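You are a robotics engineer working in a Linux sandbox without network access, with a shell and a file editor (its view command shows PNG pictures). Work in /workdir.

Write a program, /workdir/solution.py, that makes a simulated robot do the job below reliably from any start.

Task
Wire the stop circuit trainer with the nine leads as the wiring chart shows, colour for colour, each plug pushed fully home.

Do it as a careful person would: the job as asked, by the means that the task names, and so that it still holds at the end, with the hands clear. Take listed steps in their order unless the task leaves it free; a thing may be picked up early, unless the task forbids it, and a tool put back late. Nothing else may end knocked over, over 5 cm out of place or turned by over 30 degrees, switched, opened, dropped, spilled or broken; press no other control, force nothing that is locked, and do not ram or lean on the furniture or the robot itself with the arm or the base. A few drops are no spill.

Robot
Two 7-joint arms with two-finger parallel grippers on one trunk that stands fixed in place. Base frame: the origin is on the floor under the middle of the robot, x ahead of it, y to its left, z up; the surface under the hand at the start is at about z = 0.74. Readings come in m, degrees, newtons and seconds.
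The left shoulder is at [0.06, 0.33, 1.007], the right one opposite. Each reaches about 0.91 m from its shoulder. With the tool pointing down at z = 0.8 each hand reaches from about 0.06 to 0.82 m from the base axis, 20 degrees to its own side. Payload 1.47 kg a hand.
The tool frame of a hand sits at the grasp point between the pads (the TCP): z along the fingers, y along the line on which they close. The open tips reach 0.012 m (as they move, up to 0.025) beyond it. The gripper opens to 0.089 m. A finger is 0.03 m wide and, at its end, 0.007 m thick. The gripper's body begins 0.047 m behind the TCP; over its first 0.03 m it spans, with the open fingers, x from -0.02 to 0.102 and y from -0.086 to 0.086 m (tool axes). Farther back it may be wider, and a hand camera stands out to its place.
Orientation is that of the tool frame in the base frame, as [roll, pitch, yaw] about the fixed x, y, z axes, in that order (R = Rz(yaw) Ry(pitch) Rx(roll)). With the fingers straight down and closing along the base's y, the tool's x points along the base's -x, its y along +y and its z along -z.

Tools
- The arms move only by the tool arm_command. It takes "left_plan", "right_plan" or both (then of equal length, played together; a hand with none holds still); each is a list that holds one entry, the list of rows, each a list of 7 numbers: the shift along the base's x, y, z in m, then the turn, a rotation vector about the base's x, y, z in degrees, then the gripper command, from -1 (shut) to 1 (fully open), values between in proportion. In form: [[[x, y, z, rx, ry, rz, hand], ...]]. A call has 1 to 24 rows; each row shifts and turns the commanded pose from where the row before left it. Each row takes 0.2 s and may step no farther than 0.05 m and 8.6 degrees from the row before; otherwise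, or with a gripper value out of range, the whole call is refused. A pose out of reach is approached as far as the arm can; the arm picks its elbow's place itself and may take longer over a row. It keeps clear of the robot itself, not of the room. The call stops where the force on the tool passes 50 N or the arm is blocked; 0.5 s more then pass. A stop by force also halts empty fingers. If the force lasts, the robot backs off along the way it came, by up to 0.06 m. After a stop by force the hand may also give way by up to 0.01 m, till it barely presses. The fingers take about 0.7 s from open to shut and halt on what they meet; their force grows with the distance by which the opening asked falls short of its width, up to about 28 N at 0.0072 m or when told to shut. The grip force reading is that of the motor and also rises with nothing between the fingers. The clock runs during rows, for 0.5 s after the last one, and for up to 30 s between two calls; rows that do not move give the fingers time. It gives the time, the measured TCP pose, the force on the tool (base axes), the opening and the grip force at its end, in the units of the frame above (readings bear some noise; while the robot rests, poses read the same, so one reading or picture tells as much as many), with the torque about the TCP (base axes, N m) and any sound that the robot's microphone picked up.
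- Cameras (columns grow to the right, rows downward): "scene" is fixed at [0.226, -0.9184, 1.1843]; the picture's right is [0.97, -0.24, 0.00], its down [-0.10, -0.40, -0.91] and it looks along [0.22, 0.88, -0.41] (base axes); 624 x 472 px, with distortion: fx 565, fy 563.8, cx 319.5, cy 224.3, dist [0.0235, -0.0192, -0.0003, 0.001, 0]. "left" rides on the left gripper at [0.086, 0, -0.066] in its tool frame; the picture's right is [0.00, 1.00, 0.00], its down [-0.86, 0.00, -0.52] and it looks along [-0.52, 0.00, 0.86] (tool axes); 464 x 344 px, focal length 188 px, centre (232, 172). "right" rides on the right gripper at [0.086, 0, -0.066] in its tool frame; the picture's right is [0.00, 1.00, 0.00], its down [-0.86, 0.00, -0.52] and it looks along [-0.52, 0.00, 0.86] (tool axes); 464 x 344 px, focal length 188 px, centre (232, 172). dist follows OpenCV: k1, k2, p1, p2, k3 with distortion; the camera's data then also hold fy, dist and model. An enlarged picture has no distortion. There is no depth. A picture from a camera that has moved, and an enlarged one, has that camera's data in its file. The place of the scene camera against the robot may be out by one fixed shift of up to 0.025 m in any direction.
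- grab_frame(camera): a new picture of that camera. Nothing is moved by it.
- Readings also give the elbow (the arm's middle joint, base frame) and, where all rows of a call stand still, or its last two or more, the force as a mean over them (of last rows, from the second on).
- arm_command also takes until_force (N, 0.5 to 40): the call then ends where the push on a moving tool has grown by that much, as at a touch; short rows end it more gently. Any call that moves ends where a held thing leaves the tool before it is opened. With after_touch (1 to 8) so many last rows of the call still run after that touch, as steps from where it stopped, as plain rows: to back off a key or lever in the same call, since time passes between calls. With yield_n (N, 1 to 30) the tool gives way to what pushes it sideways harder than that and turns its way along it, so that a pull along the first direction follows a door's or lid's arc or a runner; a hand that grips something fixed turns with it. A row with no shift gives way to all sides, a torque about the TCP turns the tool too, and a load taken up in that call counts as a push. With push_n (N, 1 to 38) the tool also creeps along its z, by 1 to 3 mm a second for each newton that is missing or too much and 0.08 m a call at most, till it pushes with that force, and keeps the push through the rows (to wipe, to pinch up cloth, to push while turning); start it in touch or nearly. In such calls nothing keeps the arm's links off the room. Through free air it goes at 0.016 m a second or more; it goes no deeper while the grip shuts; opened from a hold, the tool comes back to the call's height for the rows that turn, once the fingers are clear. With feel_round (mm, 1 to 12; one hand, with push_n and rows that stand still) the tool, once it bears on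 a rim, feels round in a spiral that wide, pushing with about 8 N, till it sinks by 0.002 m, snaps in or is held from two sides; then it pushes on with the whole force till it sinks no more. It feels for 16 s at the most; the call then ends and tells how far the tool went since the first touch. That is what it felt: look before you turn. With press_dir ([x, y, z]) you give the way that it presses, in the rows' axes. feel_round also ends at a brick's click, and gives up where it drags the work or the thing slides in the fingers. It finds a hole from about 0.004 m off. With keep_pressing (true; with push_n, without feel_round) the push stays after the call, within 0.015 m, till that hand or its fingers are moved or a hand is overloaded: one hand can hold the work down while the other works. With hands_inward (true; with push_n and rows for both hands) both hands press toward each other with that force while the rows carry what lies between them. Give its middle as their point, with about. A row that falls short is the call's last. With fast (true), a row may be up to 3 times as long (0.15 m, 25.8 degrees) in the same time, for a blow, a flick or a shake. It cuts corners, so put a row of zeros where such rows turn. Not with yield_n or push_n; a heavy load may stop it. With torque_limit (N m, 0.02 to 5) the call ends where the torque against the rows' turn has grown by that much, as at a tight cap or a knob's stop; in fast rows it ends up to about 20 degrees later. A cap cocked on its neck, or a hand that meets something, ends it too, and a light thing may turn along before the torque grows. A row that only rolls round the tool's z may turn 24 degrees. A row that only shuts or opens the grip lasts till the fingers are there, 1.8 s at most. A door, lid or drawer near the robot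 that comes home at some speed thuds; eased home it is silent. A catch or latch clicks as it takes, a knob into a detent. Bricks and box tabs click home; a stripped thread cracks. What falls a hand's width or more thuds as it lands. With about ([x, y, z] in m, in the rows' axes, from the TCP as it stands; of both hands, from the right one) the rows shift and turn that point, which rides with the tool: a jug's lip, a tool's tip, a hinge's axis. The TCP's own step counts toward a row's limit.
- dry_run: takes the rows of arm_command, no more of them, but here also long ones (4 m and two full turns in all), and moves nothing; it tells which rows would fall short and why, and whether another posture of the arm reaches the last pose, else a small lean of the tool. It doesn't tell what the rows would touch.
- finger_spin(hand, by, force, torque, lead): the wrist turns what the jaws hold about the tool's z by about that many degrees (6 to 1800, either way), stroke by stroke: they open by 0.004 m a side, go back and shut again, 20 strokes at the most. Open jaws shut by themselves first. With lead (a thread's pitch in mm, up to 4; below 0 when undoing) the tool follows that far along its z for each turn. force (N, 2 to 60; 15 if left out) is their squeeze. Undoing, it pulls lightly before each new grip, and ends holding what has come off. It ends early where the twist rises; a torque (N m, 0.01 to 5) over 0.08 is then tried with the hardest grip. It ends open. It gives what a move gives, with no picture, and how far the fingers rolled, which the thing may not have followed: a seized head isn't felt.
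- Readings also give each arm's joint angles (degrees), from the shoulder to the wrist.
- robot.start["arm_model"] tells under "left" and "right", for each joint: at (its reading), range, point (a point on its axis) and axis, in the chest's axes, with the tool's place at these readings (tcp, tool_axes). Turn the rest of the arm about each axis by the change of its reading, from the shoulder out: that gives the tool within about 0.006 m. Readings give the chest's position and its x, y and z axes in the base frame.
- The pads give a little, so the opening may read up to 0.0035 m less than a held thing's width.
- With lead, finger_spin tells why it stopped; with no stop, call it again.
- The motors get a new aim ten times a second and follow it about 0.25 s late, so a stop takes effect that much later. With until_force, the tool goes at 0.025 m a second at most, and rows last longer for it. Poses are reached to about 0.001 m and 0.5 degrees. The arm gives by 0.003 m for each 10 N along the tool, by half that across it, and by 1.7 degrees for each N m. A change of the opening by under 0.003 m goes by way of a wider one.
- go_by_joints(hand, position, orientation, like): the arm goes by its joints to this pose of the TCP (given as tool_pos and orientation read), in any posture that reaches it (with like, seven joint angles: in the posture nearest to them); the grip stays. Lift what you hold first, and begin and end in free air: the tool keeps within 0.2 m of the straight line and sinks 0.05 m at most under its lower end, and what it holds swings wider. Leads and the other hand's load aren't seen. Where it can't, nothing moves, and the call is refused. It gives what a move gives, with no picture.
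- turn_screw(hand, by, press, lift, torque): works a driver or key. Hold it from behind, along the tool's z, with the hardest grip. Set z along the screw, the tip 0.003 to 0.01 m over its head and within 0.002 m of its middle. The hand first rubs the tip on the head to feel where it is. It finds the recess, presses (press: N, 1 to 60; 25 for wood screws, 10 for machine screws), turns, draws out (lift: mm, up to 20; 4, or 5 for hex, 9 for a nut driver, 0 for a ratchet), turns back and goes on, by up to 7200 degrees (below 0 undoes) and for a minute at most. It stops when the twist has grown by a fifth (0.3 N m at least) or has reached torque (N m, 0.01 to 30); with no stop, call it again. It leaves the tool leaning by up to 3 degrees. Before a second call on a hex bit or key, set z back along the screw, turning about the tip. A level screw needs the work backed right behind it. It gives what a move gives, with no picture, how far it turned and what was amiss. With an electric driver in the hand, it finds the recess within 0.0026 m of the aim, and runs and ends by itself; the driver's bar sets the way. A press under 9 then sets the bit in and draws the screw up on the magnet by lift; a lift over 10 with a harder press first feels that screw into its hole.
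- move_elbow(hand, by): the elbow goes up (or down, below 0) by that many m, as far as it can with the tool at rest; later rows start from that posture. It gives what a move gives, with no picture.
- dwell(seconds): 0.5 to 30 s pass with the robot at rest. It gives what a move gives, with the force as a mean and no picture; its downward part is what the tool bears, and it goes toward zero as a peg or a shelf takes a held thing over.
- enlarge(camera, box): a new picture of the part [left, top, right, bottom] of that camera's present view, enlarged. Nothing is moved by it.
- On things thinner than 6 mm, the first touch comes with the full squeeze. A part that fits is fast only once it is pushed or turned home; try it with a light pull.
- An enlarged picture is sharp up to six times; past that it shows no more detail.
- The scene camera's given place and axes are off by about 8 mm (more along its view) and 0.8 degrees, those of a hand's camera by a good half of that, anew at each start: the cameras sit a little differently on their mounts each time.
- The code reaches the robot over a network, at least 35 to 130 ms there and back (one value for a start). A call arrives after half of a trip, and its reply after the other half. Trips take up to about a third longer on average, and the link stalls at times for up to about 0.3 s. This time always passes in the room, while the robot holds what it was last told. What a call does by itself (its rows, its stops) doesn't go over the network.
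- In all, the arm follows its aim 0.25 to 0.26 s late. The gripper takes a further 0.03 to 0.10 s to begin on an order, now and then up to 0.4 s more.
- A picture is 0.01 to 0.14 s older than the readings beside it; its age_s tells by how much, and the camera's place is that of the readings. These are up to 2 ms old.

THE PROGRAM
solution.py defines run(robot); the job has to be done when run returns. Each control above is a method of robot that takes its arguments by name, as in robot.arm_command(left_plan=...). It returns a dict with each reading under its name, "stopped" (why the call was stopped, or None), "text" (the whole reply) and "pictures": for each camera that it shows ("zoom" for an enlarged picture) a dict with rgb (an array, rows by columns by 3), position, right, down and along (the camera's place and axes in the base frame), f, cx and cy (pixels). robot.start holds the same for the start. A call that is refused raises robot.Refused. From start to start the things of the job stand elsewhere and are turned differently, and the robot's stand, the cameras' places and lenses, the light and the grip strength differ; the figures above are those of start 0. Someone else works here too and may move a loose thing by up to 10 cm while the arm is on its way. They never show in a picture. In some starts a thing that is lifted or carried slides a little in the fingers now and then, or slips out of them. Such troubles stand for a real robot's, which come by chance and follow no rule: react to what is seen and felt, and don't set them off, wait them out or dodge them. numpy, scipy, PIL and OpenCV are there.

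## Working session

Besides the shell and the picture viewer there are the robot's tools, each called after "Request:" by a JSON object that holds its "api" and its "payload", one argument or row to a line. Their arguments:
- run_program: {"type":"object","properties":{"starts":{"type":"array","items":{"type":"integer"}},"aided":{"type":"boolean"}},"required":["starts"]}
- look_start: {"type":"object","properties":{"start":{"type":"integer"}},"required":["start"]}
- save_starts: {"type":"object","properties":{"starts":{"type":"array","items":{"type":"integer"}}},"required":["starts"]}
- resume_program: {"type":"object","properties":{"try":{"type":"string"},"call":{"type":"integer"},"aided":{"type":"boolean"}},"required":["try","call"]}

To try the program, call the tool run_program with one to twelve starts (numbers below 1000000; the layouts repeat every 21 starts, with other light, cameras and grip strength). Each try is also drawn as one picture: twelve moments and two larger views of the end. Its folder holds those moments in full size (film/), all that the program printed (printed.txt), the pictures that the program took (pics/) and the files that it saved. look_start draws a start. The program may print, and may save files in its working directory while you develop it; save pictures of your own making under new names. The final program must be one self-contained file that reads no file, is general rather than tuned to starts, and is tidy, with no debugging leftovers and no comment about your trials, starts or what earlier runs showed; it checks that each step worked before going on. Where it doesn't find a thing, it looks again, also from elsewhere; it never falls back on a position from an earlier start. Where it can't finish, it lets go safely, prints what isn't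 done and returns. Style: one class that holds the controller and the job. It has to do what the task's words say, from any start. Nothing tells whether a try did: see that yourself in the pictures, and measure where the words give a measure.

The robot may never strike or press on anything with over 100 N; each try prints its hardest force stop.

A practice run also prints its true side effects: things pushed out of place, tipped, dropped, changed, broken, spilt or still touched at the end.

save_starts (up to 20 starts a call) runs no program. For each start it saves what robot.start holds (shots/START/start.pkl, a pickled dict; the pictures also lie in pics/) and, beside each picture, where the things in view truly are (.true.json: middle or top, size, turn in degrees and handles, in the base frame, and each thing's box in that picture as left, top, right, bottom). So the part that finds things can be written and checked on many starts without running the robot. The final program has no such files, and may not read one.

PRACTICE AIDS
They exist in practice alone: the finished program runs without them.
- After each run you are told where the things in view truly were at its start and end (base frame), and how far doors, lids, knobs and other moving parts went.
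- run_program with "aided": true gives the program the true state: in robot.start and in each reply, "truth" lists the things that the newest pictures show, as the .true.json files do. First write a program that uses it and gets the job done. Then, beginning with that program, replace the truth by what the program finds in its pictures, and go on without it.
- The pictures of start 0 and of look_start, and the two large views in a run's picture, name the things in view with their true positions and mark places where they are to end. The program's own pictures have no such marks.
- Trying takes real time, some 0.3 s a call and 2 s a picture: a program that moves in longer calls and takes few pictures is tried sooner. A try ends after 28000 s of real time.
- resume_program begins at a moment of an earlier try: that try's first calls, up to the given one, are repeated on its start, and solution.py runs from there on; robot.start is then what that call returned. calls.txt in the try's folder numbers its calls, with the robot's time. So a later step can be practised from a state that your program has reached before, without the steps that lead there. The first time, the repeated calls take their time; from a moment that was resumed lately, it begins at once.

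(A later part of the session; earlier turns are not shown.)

```bash
cd /workdir; ls -R runs/004_start0; cat runs/004_start0/calls.txt; cut -c1-600 runs/004_start0/printed.txt | head -60
```

```text
runs/004_start0:
calls.txt
film
film.png
out.pkl
pics
printed.txt
solution.py

runs/004_start0/film:
00_0s.png
01_0s.png
02_0s.png
03_6s.png
04_6s.png
05_6s.png
06_6s.png
07_6s.png
08_6s.png
09_9s.png
10_9s.png
11_9s.png

runs/004_start0/pics:
000_left.json
000_left.png
000_right.json
000_right.png
000_scene.json
000_scene.png
003_right.json
003_right.png
004_zoom.json
004_zoom.png
005_zoom.json
005_zoom.png
006_zoom.json
006_zoom.png
009_right.json
009_right.png
010_zoom.json
010_zoom.png
011_zoom.json
011_zoom.png
012_zoom.json
012_zoom.png
014_right.json
014_right.png
015_zoom.json
015_zoom.png
016_zoom.json
016_zoom.png
017_zoom.json
017_zoom.png
018_zoom.json
018_zoom.png
1 1.7 s arm_command
2 3.5 s arm_command
3 3.5 s grab_frame
4 3.6 s enlarge
5 3.6 s enlarge
6 3.7 s enlarge
7 6.2 s arm_command
8 6.3 s grab_frame
9 6.3 s enlarge
10 6.4 s enlarge
11 6.4 s enlarge
12 8.8 s arm_command
13 8.8 s grab_frame
14 8.9 s enlarge
15 8.9 s enlarge
16 9.0 s enlarge
17 9.1 s enlarge
['Refused', 'start']
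dict_keys(['stopped', 'text', 'time_s', 'left_tool_pos', 'left_orientation', 'left_wrist_force', 'left_ft_torque', 'left_grip_width', 'left_finger_force', 'left_joint angles', 'left_elbow', 'right_tool_pos', 'right_orientation', 'right_wrist_force', 'right_ft_torque', 'right_grip_width', 'right_finger_force', 'right_joint angles', 'right_elbow', 'chest position', 'chest axes', 'truth', 'pictures', 'arm_model'])
[{'name': 'yellow lead', 'centre': [0.526, 0.147, 0.759], 'corners': [[0.439, 0.212, 0.75], [0.514, 0.043, 0.748], [0.587, 0.156, 0.749], [0.578, 0.182, 0.758]], 'top_z': 0.774}, {'name': 'yellow plug', 'centre': [0.456, 0.194, 0.745], 'size': [0.012, 0.021, 0.048], 'yaw': -60.0, 'tilt': 90, 'foot_top_z': [0.738, 0.753]}, {'name': 'yellow plug', 'centre': [0.504, 0.048, 0.747], 'size': [0.012, 0.021, 0.048], 'yaw': -9.0, 'tilt': 90, 'foot_top_z': [0.739, 0.754]}, {'name': 'yellow lead', 'centre': [0.584, 0.123, 0.75], 'corners': [[0.483, 0.094, 0.748], [0.641, 0.084, 0.743], [0.65, 0.104, 0.75
t 1.4993815422058105 ['stopped', 'text', 'time_s', 'left_tool_pos', 'left_orientation', 'left_wrist_force', 'left_ft_torque', 'left_grip_width', 'left_finger_force', 'left_joint angles', 'left_elbow', 'right_tool_pos', 'right_orientation', 'right_wrist_force', 'right_ft_torque', 'right_grip_width', 'right_finger_force', 'right_joint angles', 'right_elbow', "left joints allow a turn about the tool's z of", 'the left forearm leant on something, up to 27 N', 'chest position', 'chest axes', 'stops so far', 'stopped in row 6 (left hand)', 'truth', 'pictures'] []
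time_s: 1.7
left_tool_pos: [0.4243, 0.2514, 1.0247]
left_orientation: [180.0, -0.1, 180.0]
left_wrist_force: [-0.5, 0.3, -0.7]
left_ft_torque: [0.02, -0.01, -0.03]
left_grip_width: 0.0886
left_finger_force: 0.0
left_joint angles: [19.6, -20.6, -6.4, 127.8, -2.3, 72.7, -165.7]
left_elbow: [0.0115, 0.3533, 1.3008]
right_tool_pos: [0.4145, -0.2837, 1.0672]
right_orientation: [-180.0, 0.0, -180.0]
right_wrist_force: [-0.8, 0.9, 0.8]
right_ft_torque: [0.04, 0.01, 0.01]
right_grip_width: 0.0886
right_finger_force: 0.1
right_joint angles: [84.0, -48.3, -50.3, 120.8, -35.2, 94.0, -137.6]
right_elbow: [0.0802, -0.5311, 1.2254]
left joints allow a turn about the tool's z of: [10.0, -360.0]
the left forearm leant on something, up to 27 N
chest position: [0.0, -0.0002, 1.007]
chest axes: [[1.0, 0.0001, -0.0001], [-0.0001, 1.0, 0.0003], [0.0001, -0.0003, 1.0]]
stops so far: 1
stopped in row 6 (left hand): the arm was blocked; the commanded pose is now the measured one
t 1.8208894729614258 ['stopped', 'text', 'time_s', 'left_tool_pos', 'left_orientation', 'left_wrist_force', 'left_ft_torque', 'left_grip_width', 'left_finger_force', 'left_joint angles', 'left_elbow', 'right_tool_pos', 'right_orientation', 'right_wrist_force', 'right_ft_torque', 'right_grip_width', 'right_finger_force', 'right_joint angles', 'right_elbow', "right joints allow a turn about the tool's z of", 'the left forearm leant on something, up to 12 N', 'chest position', 'chest axes', 'stops so far', 'truth', 'pictures'] []
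time_s: 3.5
left_tool_pos: [0.4244, 0.2511, 1.0253]
left_orientation: [179.9, 0.0, 180.0]
left_wrist_force: [0.0, 0.0, -0.9]
left_ft_torque: [-0.03, 0.0, -0.01]
left_grip_width: 0.0886
left_finger_force: 0.0
left_joint angles: [19.6, -20.6, -6.3, 127.7, -2.4, 72.8, -165.6]
left_elbow: [0.0115, 0.3533, 1.3008]
right_tool_pos: [0.3792, -0.0296, 1.0008]
right_orientation: [-179.6, -31.0, 179.8]
right_wrist_force: [0.9, 0.0, -1.0]
right_ft_torque: [0.02, -0.01, 0.02]
right_grip_width: 0.0886
right_finger_force: 0.0
right_joint angles: [155.5, -33.8, -104.4, 94.8, -8.2, 96.1, -125.1]
right_elbow: [0.2395, -0.3588, 1.244]
right joints allow a turn about the tool's z of: [310.0, -90.0]
the left forearm leant on something, up to 12 N
chest position: [-0.0001, -0.0002, 1.007]
chest axes: [[1.0, 0.0001, -0.0001], [-0.0001, 1.0, 0.0003], [0.0001, -0.0003, 1.0]]
stops so far: 1
grab 1.1557891368865967 taken dict_keys(['stopped', 'text', 'taken', 'truth', 'pictures'])
enl 0.8207526206970215 2.00 times; it has an f, cx and cy of its own (344, 464, 3) {'position': array([ 0.3397, -0.0283,  1.1013]), 'right': array([-0.0022,  1.    , -0.0049]), 'down': array([1.    , 0.0022, 0.0036]), 'along': array([ 0.0036, -0.0049, -1.    ]), 'f': 376.2, 'cx': 232.0, 'cy': 172.0, 'age_s': 0.097}
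enl 0.8541879653930664 1.00 times; it has an f, cx and cy of its own (344, 464, 3)
enl 0.6519174575805664 4.30 times; it has an f, cx and cy of its own (344, 464, 3)
t 2.296968698501587 ['stopped', 'text', 'time_s', 'left_tool_pos', 'left_orientation', 'left_wrist_force', 'left_ft_torque', 'left_grip_width', 'left_finger_force', 'left_joint angles', 'left_elbow', 'right_tool_pos', 'right_orientation', 'right_wrist_force', 'right_ft_torque', 'right_grip_width', 'right_finger_force', 'right_joint angles', 'right_elbow', "right joints allow a turn about the tool's z of", 'the left forearm leant on something, up to 14 N', 'chest position', 'chest axes', 'stops so far', 'truth', 'pictures'] []
time_s: 6.2
left_tool_pos: [0.4245, 0.251, 1.0254]
left_orientation: [180.0, 0.0, 180.0]
left_wrist_force: [-0.3, -0.8, -0.3]
left_ft_torque: [-0.01, 0.03, -0.01]
```

View /workdir/runs/004_start0/film.png

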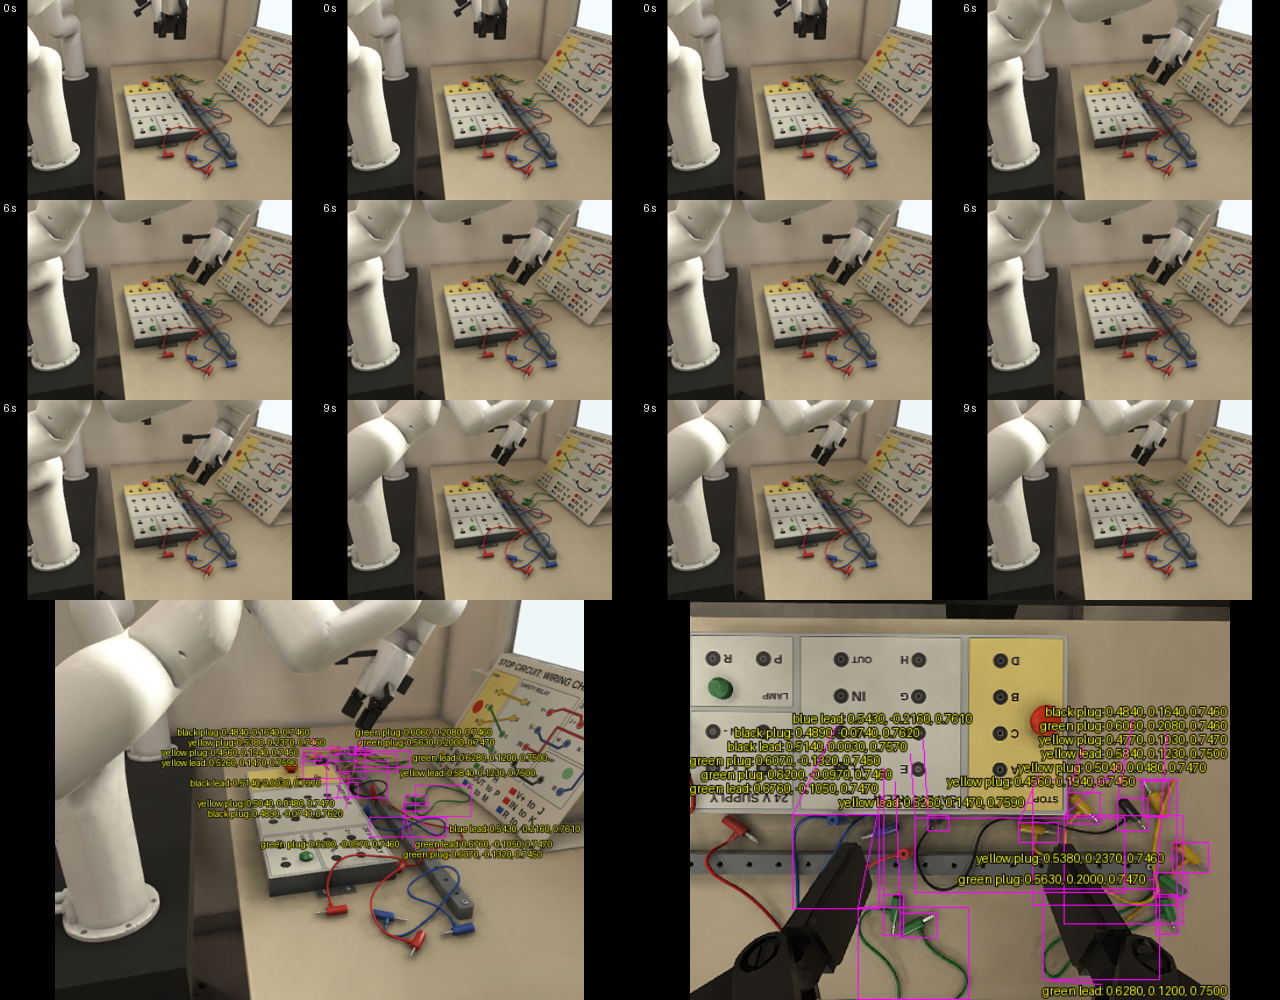

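```bash
cd /workdir; cat > /tmp/mont.py <<'EOF'
import sys,cv2,numpy as np
def mont(fs,out,cols=2,s=1.0):
    ims=[cv2.imread(f) if isinstance(f,str) else f for f in fs]
    h=max(i.shape[0] for i in ims); w=max(i.shape[1] for i in ims)
    ims=[cv2.copyMakeBorder(i,0,h-i.shape[0],0,w-i.shape[1],cv2.BORDER_CONSTANT) for i in ims]
    while len(ims)%cols: ims.append(np.zeros_like(ims[0]))
    m=np.vstack([np.hstack(ims[i:i+cols]) for i in range(0,len(ims),cols)])
    if s!=1: m=cv2.resize(m,None,fx=s,fy=s,interpolation=cv2.INTER_CUBIC if s>1 else cv2.INTER_AREA)
    cv2.imwrite(out,m)
if __name__=='__main__':
    mont(sys.argv[4:],sys.argv[1],int(sys.argv[2]),float(sys.argv[3]))
EOF
mkdir -p dev; cp /tmp/mont.py dev/; cd runs/004_start0/pics; python3 /tmp/mont.py /tmp/m.png 3 1.3 003_right.png 004_zoom.png 006_zoom.png 009_right.png 010_zoom.png 012_zoom.png 014_right.png 015_zoom.png 017_zoom.png
```

```text
(no output)
```

View /tmp/m.png

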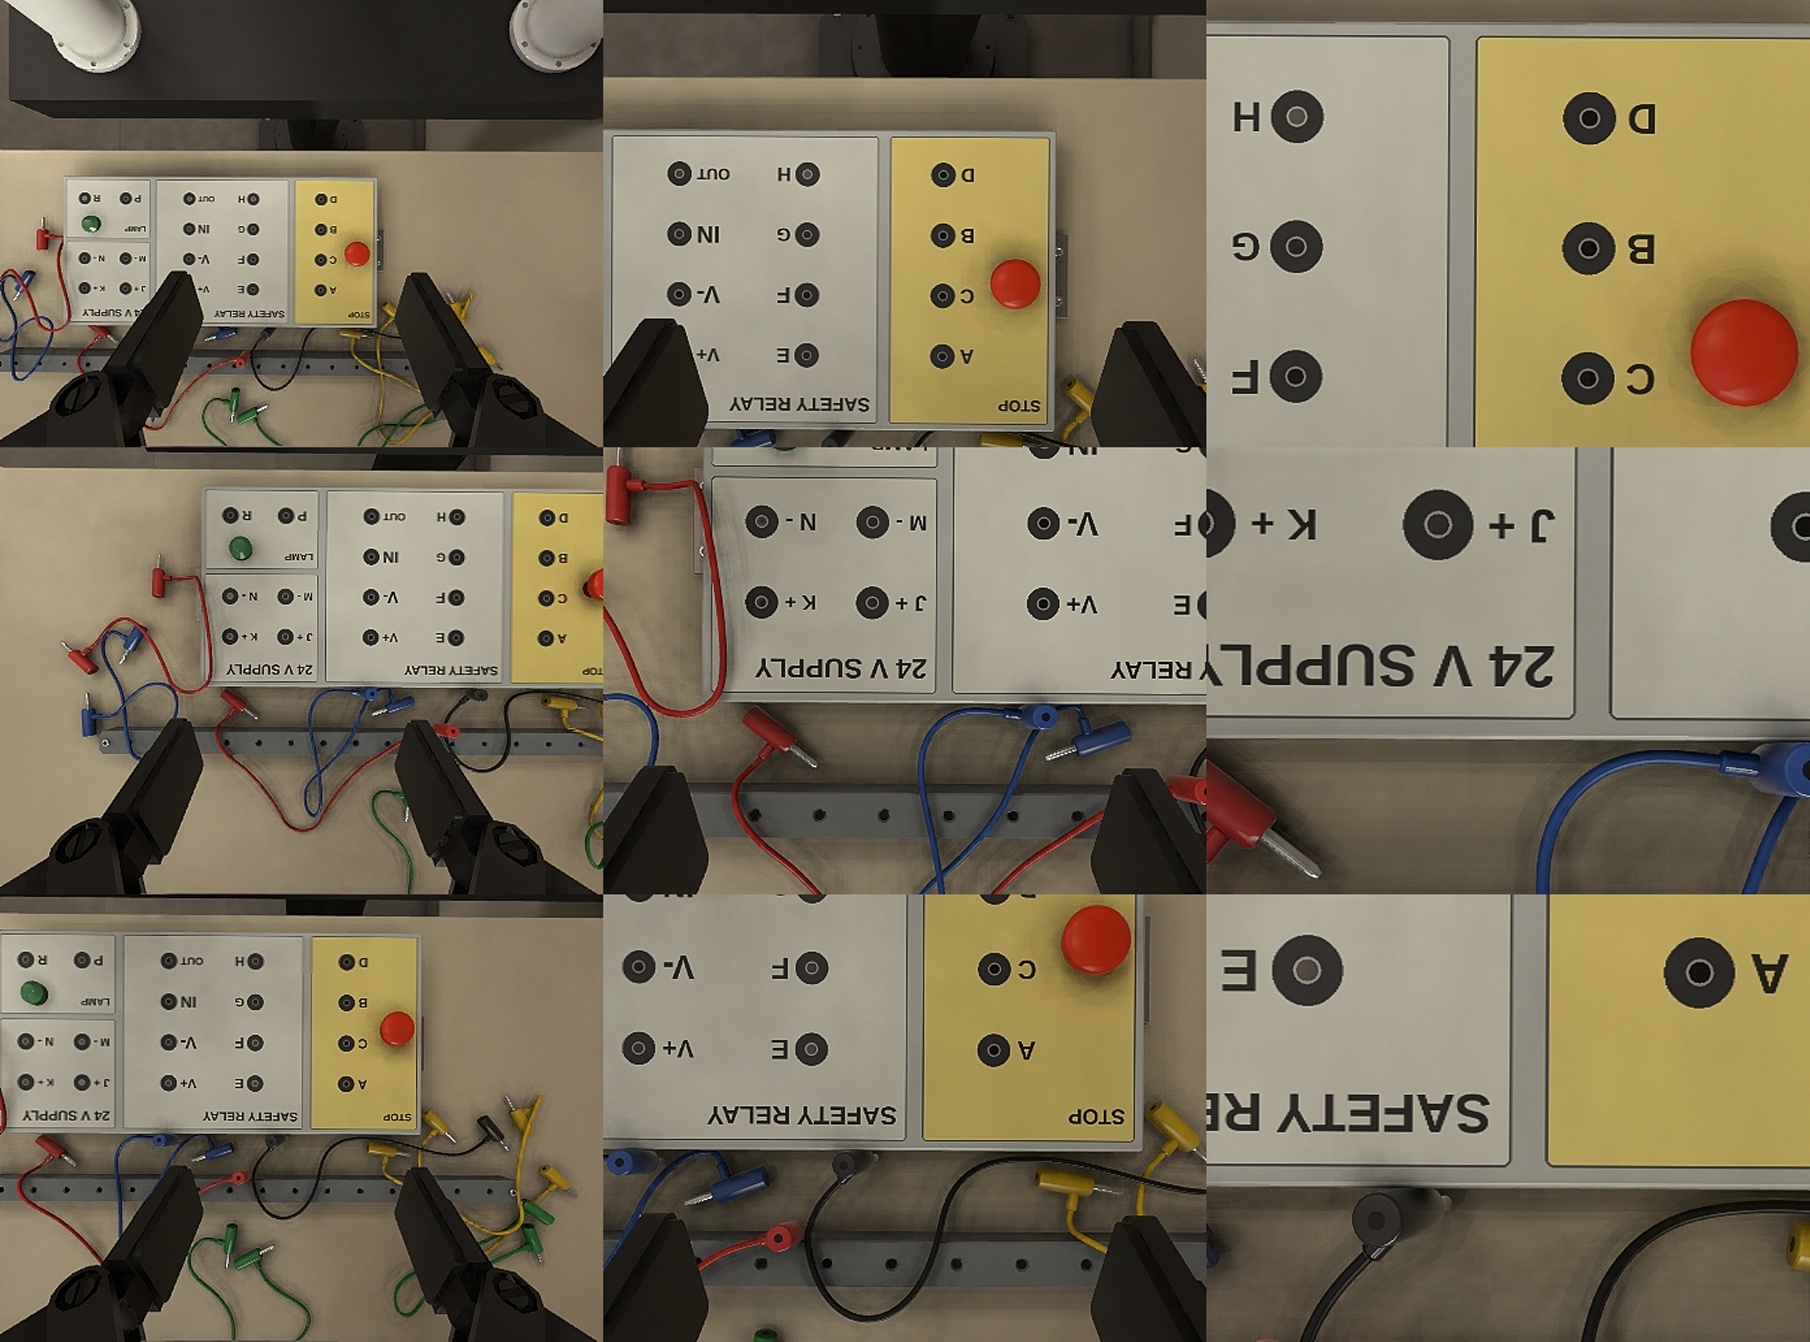

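```bash
cd /workdir; python3 -c "
import sys; sys.path.insert(0,'dev')
from mont import *
mont([cv2.imread(f'shots/{i}/pics/000_scene.png')[100:,100:] for i in range(8,14)],'/tmp/m0.png',3,1.25)
mont([cv2.imread(f'shots/{i}/pics/000_scene.png')[100:,100:] for i in range(14,21)],'/tmp/m1.png',3,1.25)
"
```

```text
(no output)
```

View /tmp/m0.png

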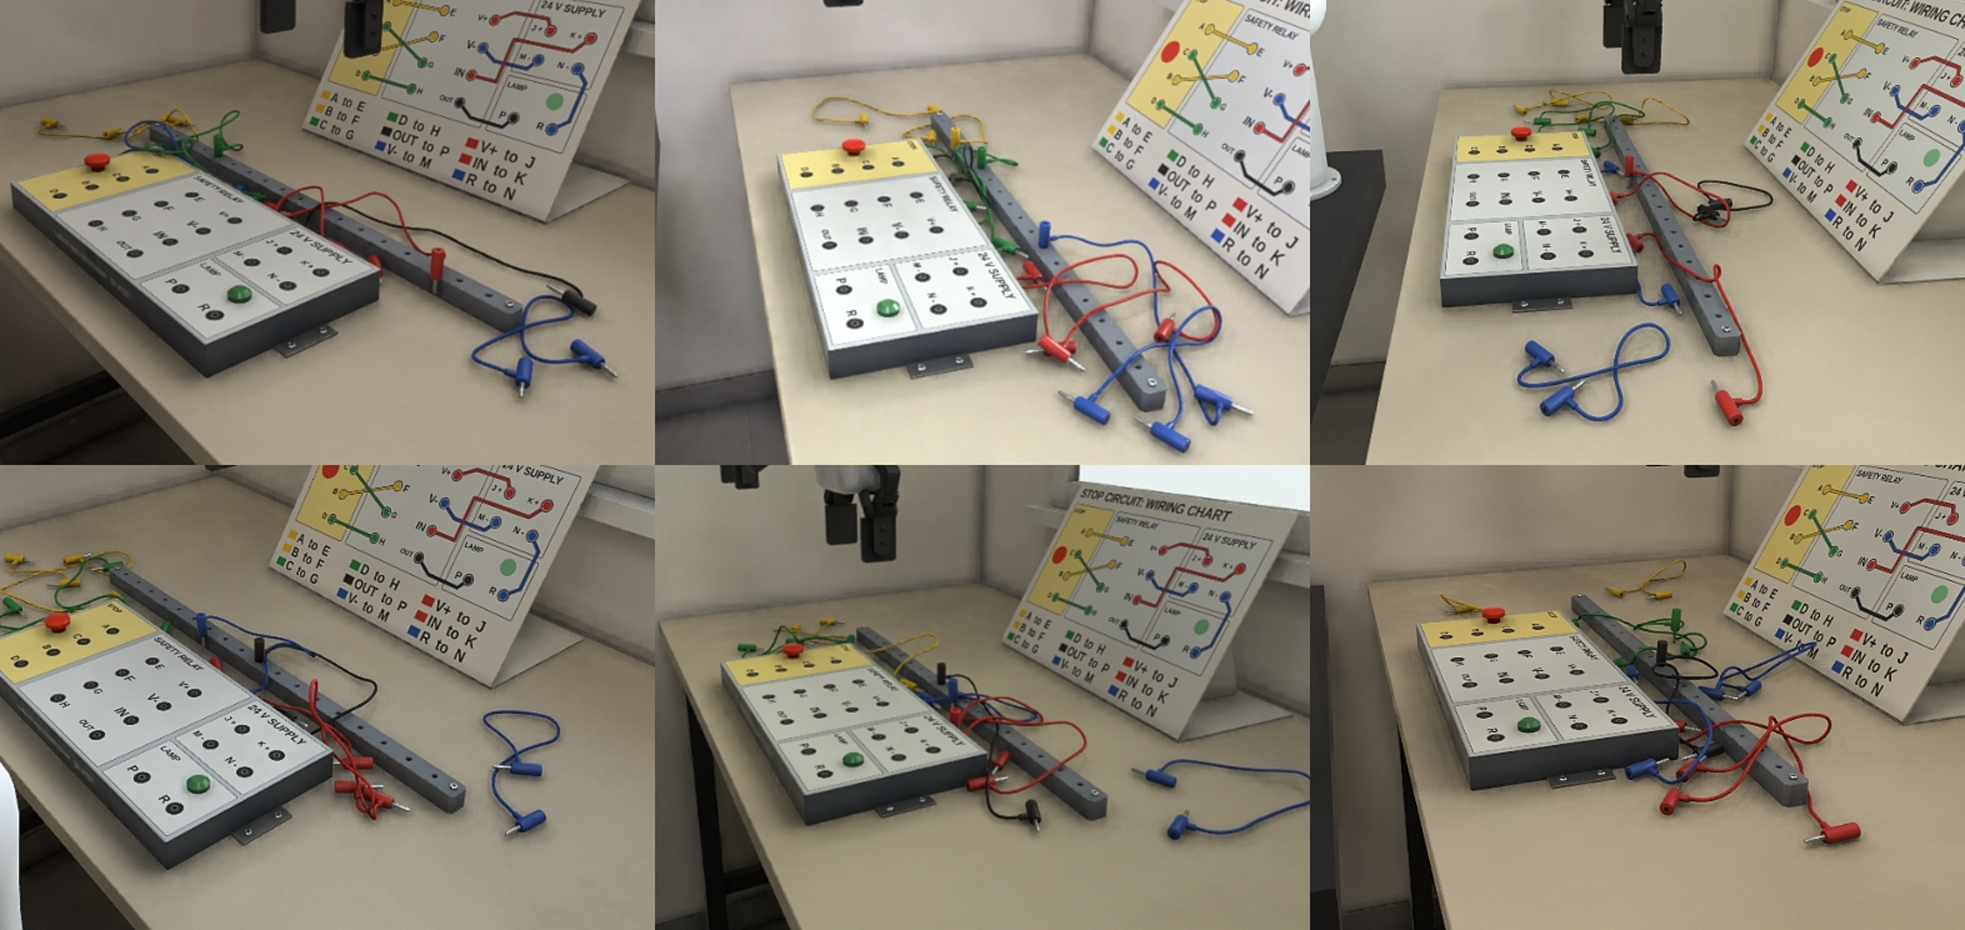

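View /tmp/m1.png

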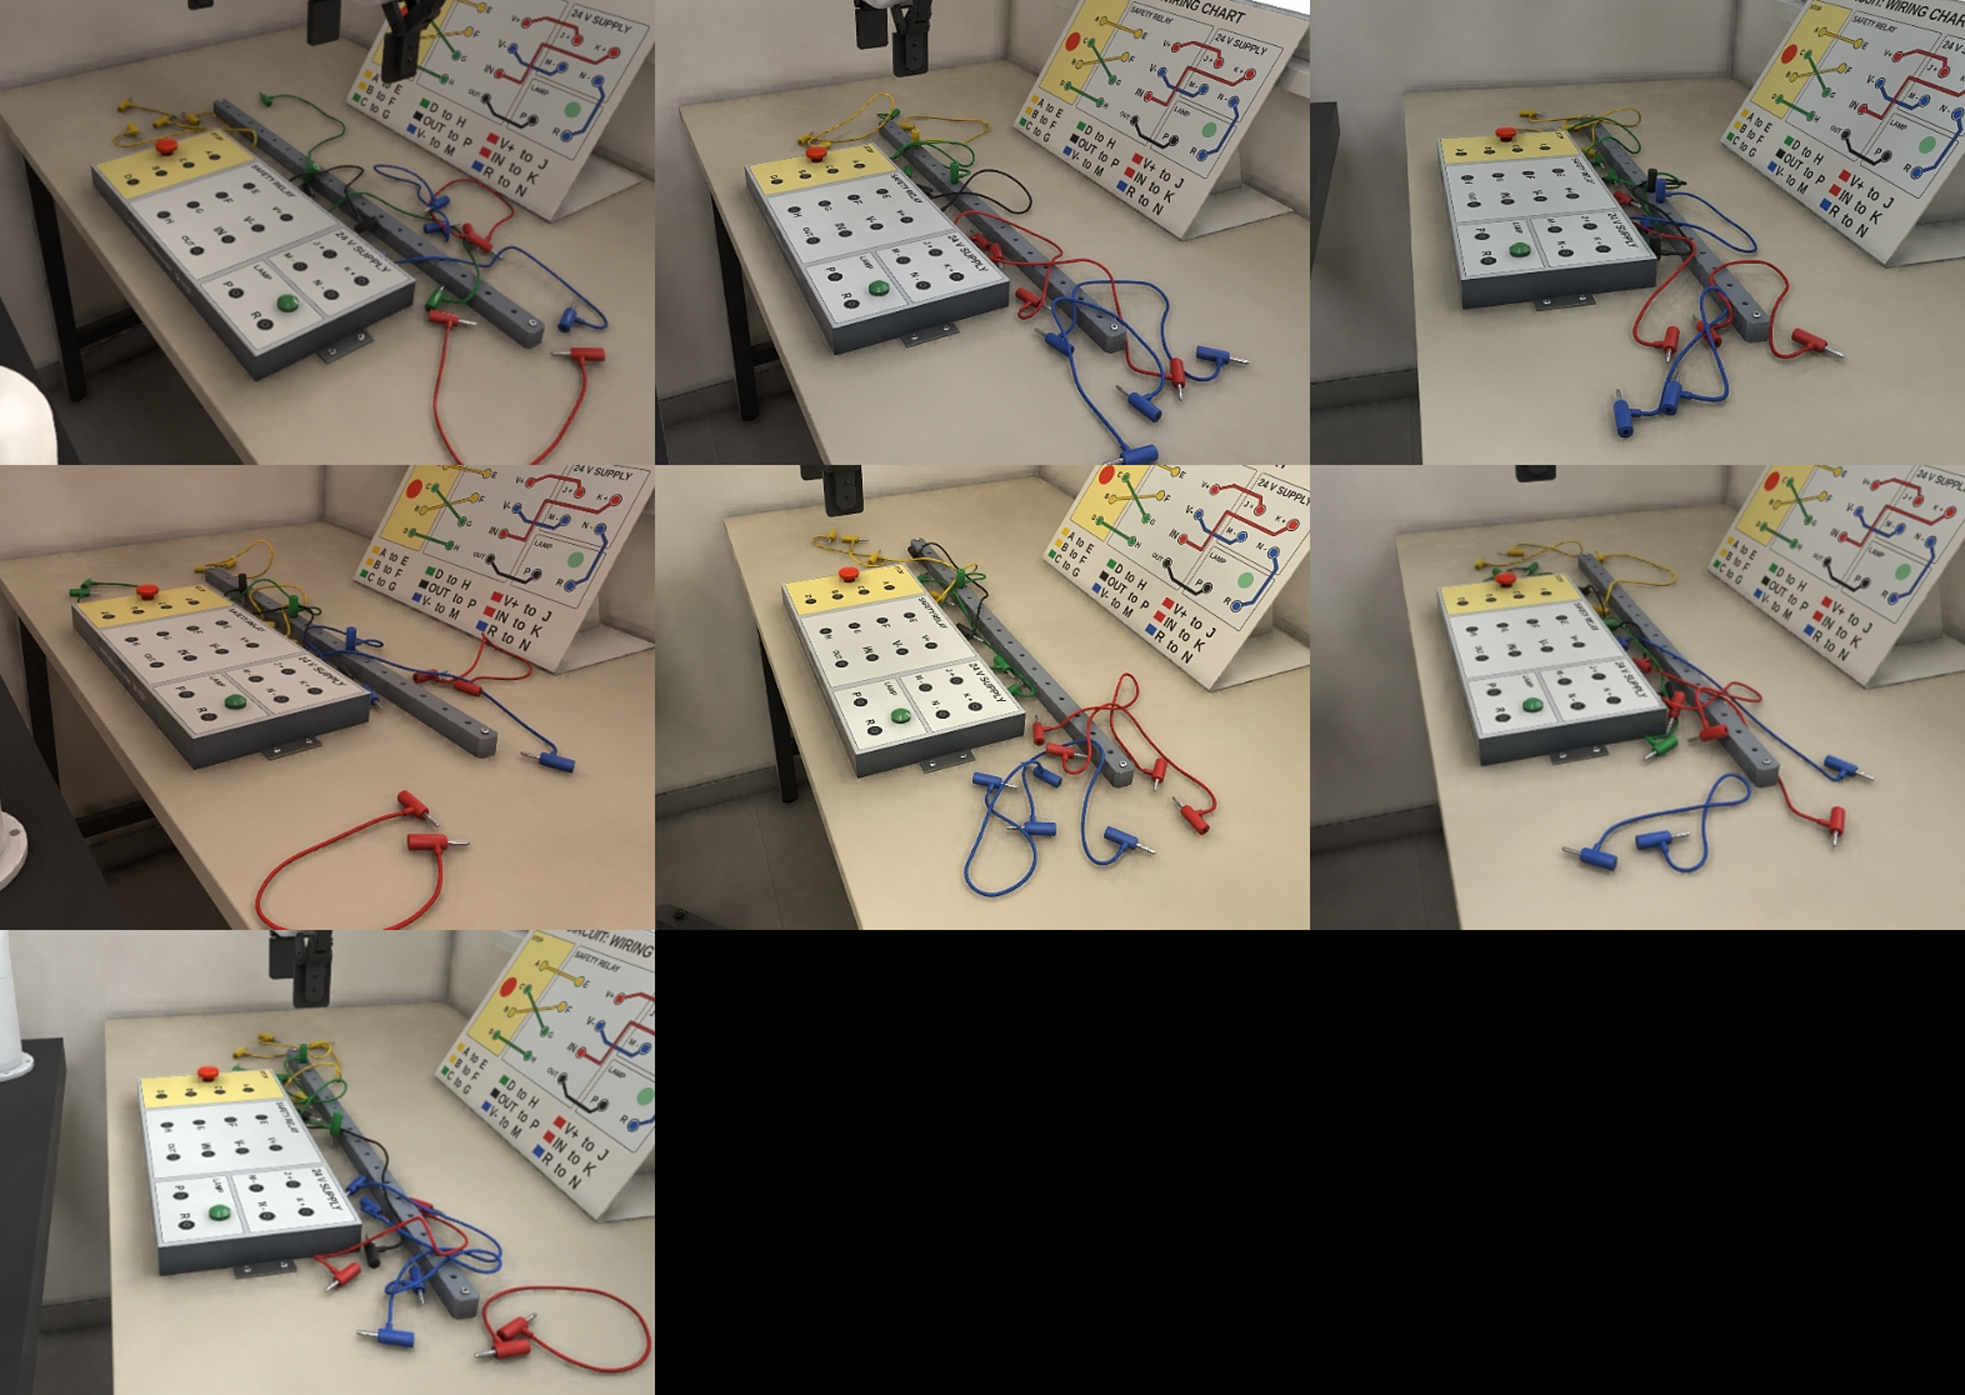

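```bash
cd /workdir; cat > dev/geo.py <<'EOF'
import numpy as np, pickle, cv2
def ray(p,u,v):
    x=(u-p['cx'])/p['f']; y=(v-p['cy'])/p.get('fy',p['f'])
    if 'dist' in p:
        x,y=cv2.undistortPoints(np.array([[[x,y]]],float),np.eye(3),np.array(p['dist'],float)).ravel()
    return np.array(p['right'])*x+np.array(p['down'])*y+np.array(p['along'])
def hit(p,u,v,z):
    d=ray(p,u,v); o=np.array(p['position']); return o+d*(z-o[2])/d[2]
def start(i): return pickle.load(open(f'/workdir/shots/{i}/start.pkl','rb'))
EOF
python3 -c "
import sys; sys.path.insert(0,'dev')
from geo import *
s=start(0); p=s['pictures']['scene']
for n,uv in dict(tableleft=(195,158),corner=(455,138),tablefront=(229,470),chartL=(445,193),chartR=(570,298),railR=(483,375)).items(): print(n,hit(p,*uv,0.74).round(3))
for n,uv in dict(p1=(225,203),p2=(253,330),p3=(402,308),p4=(328,195)).items(): print(n,hit(p,*uv,0.77).round(3))
for i in range(21):
    s=start(i); print(i,s['left_tool_pos'],s['left_joint angles'],s['right_tool_pos'],s['pictures']['scene']['position'].round(2),s['left_grip_width'])
"
```

```text
tableleft [0.249 0.513 0.74 ]
corner [0.982 0.525 0.74 ]
tablefront [ 0.237 -0.507  0.74 ]
chartL [0.764 0.129 0.74 ]
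chartR [ 0.756 -0.31   0.74 ]
railR [ 0.546 -0.438  0.74 ]
p1 [0.291 0.111 0.77 ]
p2 [ 0.287 -0.323  0.77 ]
p3 [ 0.487 -0.321  0.77 ]
p4 [0.496 0.105 0.77 ]
0 [0.455, 0.0852, 0.9976] [27.4, -2.0, 4.4, 114.1, 0.2, 67.9, -148.3] [0.4144, -0.2836, 1.0673] [ 0.23 -0.92  1.18] 0.0886
1 [0.4359, 0.2688, 1.0382] [56.0, -25.5, -38.5, 123.9, -16.0, 77.1, -156.1] [0.4462, -0.123, 1.0307] [ 0.39 -0.69  1.23] 0.0886
2 [0.3788, 0.0983, 1.0843] [50.5, -16.7, -12.2, 114.4, -3.5, 82.0, -140.7] [0.409, -0.3432, 1.0344] [ 0.12 -0.93  1.26] 0.0887
3 [0.4575, 0.0705, 1.0417] [29.1, -0.9, 4.0, 105.6, 0.1, 75.3, -146.9] [0.4395, -0.2422, 1.0598] [ 0.37 -0.86  1.18] 0.0891
4 [0.3732, 0.1189, 1.0687] [60.9, -21.5, -22.0, 119.8, -8.0, 80.3, -138.4] [0.4258, -0.1812, 1.0403] [ 0.19 -0.76  1.19] 0.0887
5 [0.4519, 0.0991, 1.011] [27.2, -4.2, 3.2, 114.4, 0.2, 69.8, -149.7] [0.4032, -0.3359, 1.0304] [ 0.16 -0.94  1.1 ] 0.0888
6 [0.426, 0.1806, 1.0626] [39.0, -16.9, -14.4, 117.9, -4.2, 78.5, -153.9] [0.4417, -0.1377, 1.0651] [-0.01 -0.78  1.25] 0.0884
7 [0.3911, 0.2474, 1.061] [66.7, -37.1, -38.4, 125.9, -22.1, 85.1, -143.6] [0.4501, -0.1077, 1.0314] [ 0.36 -0.82  1.17] 0.0889
8 [0.3757, 0.111, 1.0927] [53.6, -18.9, -15.4, 114.6, -5.0, 83.6, -140.5] [0.4309, -0.3153, 1.0233] [ 0.04 -0.78  1.16] 0.0886
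9 [0.4055, 0.2231, 1.0644] [36.8, -23.9, -15.8, 123.2, -6.4, 79.9, -156.5] [0.368, -0.1338, 1.0741] [ 0.27 -0.81  1.23] 0.0892
10 [0.4096, 0.4927, 1.0377] [-30.7, -18.2, 4.9, 123.6, 1.6, 74.5, 153.6] [0.4628, -0.0119, 1.0047] [ 0.33 -0.63  1.14] 0.0887
11 [0.4817, 0.3205, 0.9995] [75.1, -27.0, -63.4, 121.5, -25.2, 73.0, -157.6] [0.3725, -0.1214, 1.0936] [ 0.01 -0.67  1.29] 0.0887
12 [0.4347, 0.1586, 1.0316] [39.8, -13.2, -13.7, 119.8, -3.3, 73.1, -152.6] [0.4576, -0.2583, 1.0051] [ 0.21 -0.9   1.12] 0.0889
13 [0.4481, 0.115, 1.008] [27.0, -6.3, 1.9, 117.1, 0.2, 69.2, -151.2] [0.5008, -0.2867, 1.018] [ 0.17 -1.02  1.11] 0.0887
14 [0.4577, 0.2194, 1.0076] [78.1, -22.9, -54.4, 122.5, -19.4, 72.3, -147.9] [0.4425, -0.1354, 1.0476] [ 0.07 -0.57  1.26] 0.0887
15 [0.4275, 0.1773, 1.0742] [39.0, -16.2, -14.0, 115.5, -3.9, 80.3, -153.8] [0.4204, -0.1935, 1.0318] [ 0.17 -0.83  1.23] 0.0888
16 [0.4508, 0.1047, 1.0291] [27.4, -5.3, 2.5, 112.6, 0.2, 72.8, -150.2] [0.36, -0.2908, 1.0922] [ 0.28 -0.9   1.14] 0.0887
17 [0.3634, 0.146, 1.1059] [60.5, -25.7, -22.1, 116.7, -9.4, 87.3, -139.1] [0.4202, -0.1937, 1.0353] [ 0.07 -0.87  1.11] 0.0887
18 [0.4469, 0.1202, 1.0182] [51.6, -7.8, -21.8, 116.4, -3.1, 70.9, -149.0] [0.3842, -0.258, 1.0569] [ 0.25 -0.86  1.28] 0.0889
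19 [0.4368, 0.1528, 1.0194] [39.8, -12.1, -13.3, 120.8, -2.9, 71.0, -152.2] [0.4377, -0.1508, 1.0514] [ 0.31 -0.77  1.19] 0.0887
20 [0.4354, 0.1571, 1.0248] [39.8, -12.9, -13.6, 120.6, -3.2, 72.0, -152.5] [0.4228, -0.1885, 1.0076] [ 0.27 -0.84  1.18] 0.089
```

```bash
cd /workdir; cat > solution.py <<'EOF'
import numpy as np, pickle, time, os, sys
from scipy.spatial.transform import Rotation as Rot
def run(robot):
    print(os.getcwd(), os.listdir('.'), os.path.exists('/workdir/dev/geo.py'), os.cpu_count())
    r=robot.start
    def pose(r,h): return np.array(r[h+'_tool_pos']), Rot.from_euler('xyz',r[h+'_orientation'],degrees=True)
    def go(h,p,R,g=1):
        nonlocal r
        p0,R0=pose(r,h)
        d=np.array(p)-p0; rv=(R*R0.inv()).as_rotvec(degrees=True)
        n=int(max(1,np.ceil(np.linalg.norm(d)/0.045),np.ceil(np.linalg.norm(rv)/8)))
        t=time.time()
        r=robot.arm_command(**{h+'_plan':[[list(d/n)+list(rv/n)+[g]]*n]})
        print('t',round(time.time()-t,1),r['time_s'],r[h+'_tool_pos'],r[h+'_orientation'],r[h+'_joint angles'],r[h+'_grip_width'],[l for l in r['text'].split('\n') if not l.startswith(('left_','right_','chest','time'))])
    D=Rot.from_euler('xyz',[180,0,180],degrees=True)
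    E=lambda a,d: Rot.from_euler(a,d,degrees=True)
    go('right',[0.45,-0.2,1.05],E('x',90)*D)
    robot.grab_frame(camera='right')
    go('right',[0.45,-0.2,1.15],E('x',120)*D)
    robot.grab_frame(camera='right')
    go('right',[0.55,-0.2,1.1],E('y',-70)*D)
    robot.grab_frame(camera='right')
    go('right',[0.45,-0.5,1.1],E('x',-60)*D)
    robot.grab_frame(camera='right')
    go('right',[0.40,-0.45,0.9],D)
    for g in (1,0,-0.7,-1):
        go('right',[0.40,-0.45,0.9],D,g)
        robot.enlarge(camera='scene',box=[160,0,480,242])
    go('right',[0.40,-0.45,0.9],E('z',90)*D,-1)
    for g in (-1,-0.7,0,1):
        go('right',[0.40,-0.45,0.9],E('z',90)*D,g)
        robot.enlarge(camera='scene',box=[160,0,480,242])
        robot.grab_frame(camera='right')
EOF
```

```text
(no output)
```

Request:
{"api": "run_program", "payload": {
  "starts": [0]
}}

```text
start 0: the program ran to its end; ended at 27 s after 30 calls; force stops 0; side effects: none; picture: runs/005_start0/film.png
truly, at the start (base frame, m): yellow lead middle [0.526, 0.147, 0.759]; yellow plug middle [0.456, 0.194, 0.745], turned -60.0 degrees; yellow plug middle [0.504, 0.048, 0.747], turned -9.0 degrees; yellow lead middle [0.584, 0.123, 0.75]; yellow plug middle [0.538, 0.237, 0.746], turned 138.0 degrees; yellow plug middle [0.477, 0.103, 0.747], turned -43.0 degrees; green lead middle [0.628, 0.12, 0.75]; green plug middle [0.563, 0.2, 0.747], turned -86.0 degrees; green plug middle [0.606, 0.208, 0.746], turned -68.0 degrees; green lead middle [0.676, -0.105, 0.747]; green plug middle [0.62, -0.097, 0.746], turned -155.0 degrees; green plug middle [0.607, -0.132, 0.745], turned 82.0 degrees; black lead middle [0.514, 0.003, 0.757]; black plug middle [0.489, -0.074, 0.762],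 turned -136.0 degrees; black plug middle [0.484, 0.164, 0.746], turned -47.0 degrees; blue lead middle [0.543, -0.216, 0.761]
truly, at the end (base frame, m): yellow lead middle [0.526, 0.147, 0.759]; yellow plug middle [0.456, 0.194, 0.745], turned -60.0 degrees; yellow plug middle [0.504, 0.048, 0.747], turned -9.0 degrees; yellow lead middle [0.584, 0.123, 0.75]; yellow plug middle [0.538, 0.237, 0.746], turned 138.0 degrees; yellow plug middle [0.477, 0.103, 0.747], turned -43.0 degrees; green lead middle [0.628, 0.12, 0.75]; green plug middle [0.563, 0.2, 0.747], turned -86.0 degrees; green plug middle [0.606, 0.208, 0.746], turned -68.0 degrees; green lead middle [0.676, -0.105, 0.747]; green plug middle [0.62, -0.097, 0.746], turned -155.0 degrees; green plug middle [0.607, -0.132, 0.745], turned 82.0 degrees; black lead middle [0.514, 0.003, 0.757]; black plug middle [0.489, -0.074, 0.762], turned -136.0 degrees; black plug middle [0.484, 0.164, 0.746], turned -47.0 degrees; blue lead middle [0.543, -0.216, 0.761]
5.5] 0.0886 ["right joints allow a turn about the tool's z of: [360.0, -20.0]"]
t 0.8 16.9 [0.4001, -0.4507, 0.9] [179.9, 0.1, -180.0] [42.7, -31.2, -59.1, 143.4, -31.5, 58.0, -174.4] 0.0886 ["right joints allow a turn about the tool's z of: [360.0, -20.0]"]
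t 1.0 18.2 [0.3999, -0.4497, 0.9003] [-179.8, -0.2, -180.0] [44.4, -32.2, -60.1, 143.2, -32.9, 59.0, -172.9] 0.0446 ["right joints allow a turn about the tool's z of: [360.0, -20.0]"]
t 1.2 19.8 [0.3999, -0.4498, 0.9004] [-179.8, -0.2, -180.0] [45.2, -33.0, -60.8, 143.1, -33.8, 59.5, -172.3] 0.0137 ["right joints allow a turn about the tool's z of: [360.0, -20.0]"]
t 0.9 20.6 [0.3996, -0.4504, 0.8989] [179.7, -0.1, 180.0] [46.5, -34.4, -62.2, 143.0, -34.9, 60.1, -171.6] 0.0001 ["right joints allow a turn about the tool's z of: [360.0, -20.0]"]
t 2.0 23.3 [0.3996, -0.4496, 0.9012] [179.9, 0.1, -142.8] [91.3, -115.6, -53.9, 136.2, -83.1, 132.7, -175.3] 0.0001 ['right hand out of reach, approached as far as the arm can: row 6 (row 6: joint 2, 7 at its end (1 is at the shoulder); short by 0.001 m and 8.0 degrees)', "right joints allow a turn about the tool's z of: [360.0, 0.0]"]
t 0.9 24.1 [0.3988, -0.4492, 0.9012] [179.9, 0.1, -142.8] [91.2, -115.6, -53.8, 136.4, -83.0, 132.7, -175.3] 0.0001 ['right hand out of reach, approached as far as the arm can: row 1 (row 1: joint 2, 7 at its end (1 is at the shoulder); short by 0.001 m and 7.0 degrees)', "right joints allow a turn about the tool's z of: [360.0, 0.0]"]
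t 0.8 25.0 [0.3991, -0.4481, 0.9019] [179.9, 0.1, -142.3] [91.4, -115.5, -53.8, 136.4, -82.9, 132.6, -175.5] 0.0139 ['right hand out of reach, approached as far as the arm can: row 1 (row 1: joint 2, 7 at its end (1 is at the shoulder); short by 0.001 m and 7.0 degrees)', "right joints allow a turn about the tool's z of: [360.0, 0.0]"]
t 0.9 25.9 [0.3993, -0.4469, 0.9028] [179.9, 0.1, -142.3] [91.6, -115.3, -53.7, 136.3, -82.7, 132.6, -175.3] 0.0447 ['right hand out of reach, approached as far as the arm can: row 1 (row 1: joint 2, 7 at its end (1 is at the shoulder); short by 0.002 m and 7.0 degrees)', "right joints allow a turn about the tool's z of: [360.0, 0.0]"]
t 1.1 27.2 [0.3984, -0.4461, 0.9028] [179.7, -0.4, -141.9] [92.4, -115.6, -53.3, 136.0, -82.6, 133.6, -175.2] 0.0889 ['right hand out of reach, approached as far as the arm can: row 1 (row 1: joint 2, 7 at its end (1 is at the shoulder); short by 0.002 m and 7.0 degrees)', "right joints allow a turn about the tool's z of: [360.0, 0.0]"]
```

```bash
cd /workdir/runs/005_start0; head -7 printed.txt | cut -c1-400; cd pics; ls *.png | tr '\n' ' '; python3 /tmp/mont.py /tmp/m.png 4 1 $(ls *_right.png | tail -n +2) $(ls *zoom.png)
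```

```text
/workdir/runs/005_start0 ['.link', 'solution.py', 'printed.txt', 'pics'] True 2
t 2.6 3.0 [0.4501, -0.199, 1.0504] [90.0, 0.2, -179.9] [84.9, -106.1, -83.4, 140.2, -20.5, 48.9, -158.0] 0.0886 ["right joints allow a turn about the tool's z of: [360.0, -20.0]"]
t 1.8 5.2 [0.4506, -0.2019, 1.1499] [60.3, -0.3, -179.7] [89.4, -115.7, -81.1, 143.1, 6.7, 37.1, -175.7] 0.0886 ["right joints allow a turn about the tool's z of: [360.0, 0.0]"]
t 4.7 10.0 [0.5487, -0.1993, 1.1016] [179.9, 70.0, -179.9] [-38.2, -34.8, 49.4, 152.8, -12.9, -18.5, -141.8] 0.0886 ["right joints allow a turn about the tool's z of: [360.0, -130.0]"]
t 3.5 13.7 [0.4505, -0.4999, 1.1002] [-120.2, -0.1, -179.8] [-49.9, -24.3, 45.9, 128.9, -46.1, 68.6, -168.2] 0.0886 ["right joints allow a turn about the tool's z of: [360.0, -10.0]"]
t 2.2 16.1 [0.4004, -0.4502, 0.8991] [179.9, 0.1, -179.9] [41.5, -29.9, -58.1, 143.6, -30.1, 57.2, -175.5] 0.0886 ["right joints allow a turn about the tool's z of: [360.0, -20.0]"]
t 0.8 16.9 [0.4001, -0.4507, 0.9] [179.9, 0.1, -180.0] [42.7, -31.2, -59.1, 143.4, -31.5, 58.0, -174.4] 0.0886 ["right joints allow a turn about the tool's z of: [360.0, -20.0]"]
000_left.png 000_right.png 000_scene.png 002_right.png 005_right.png 007_right.png 010_right.png 013_zoom.png 015_zoom.png 018_zoom.png 020_zoom.png 023_zoom.png 024_right.png 027_zoom.png 028_right.png 030_zoom.png 031_right.png 033_zoom.png 034_right.png 
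```

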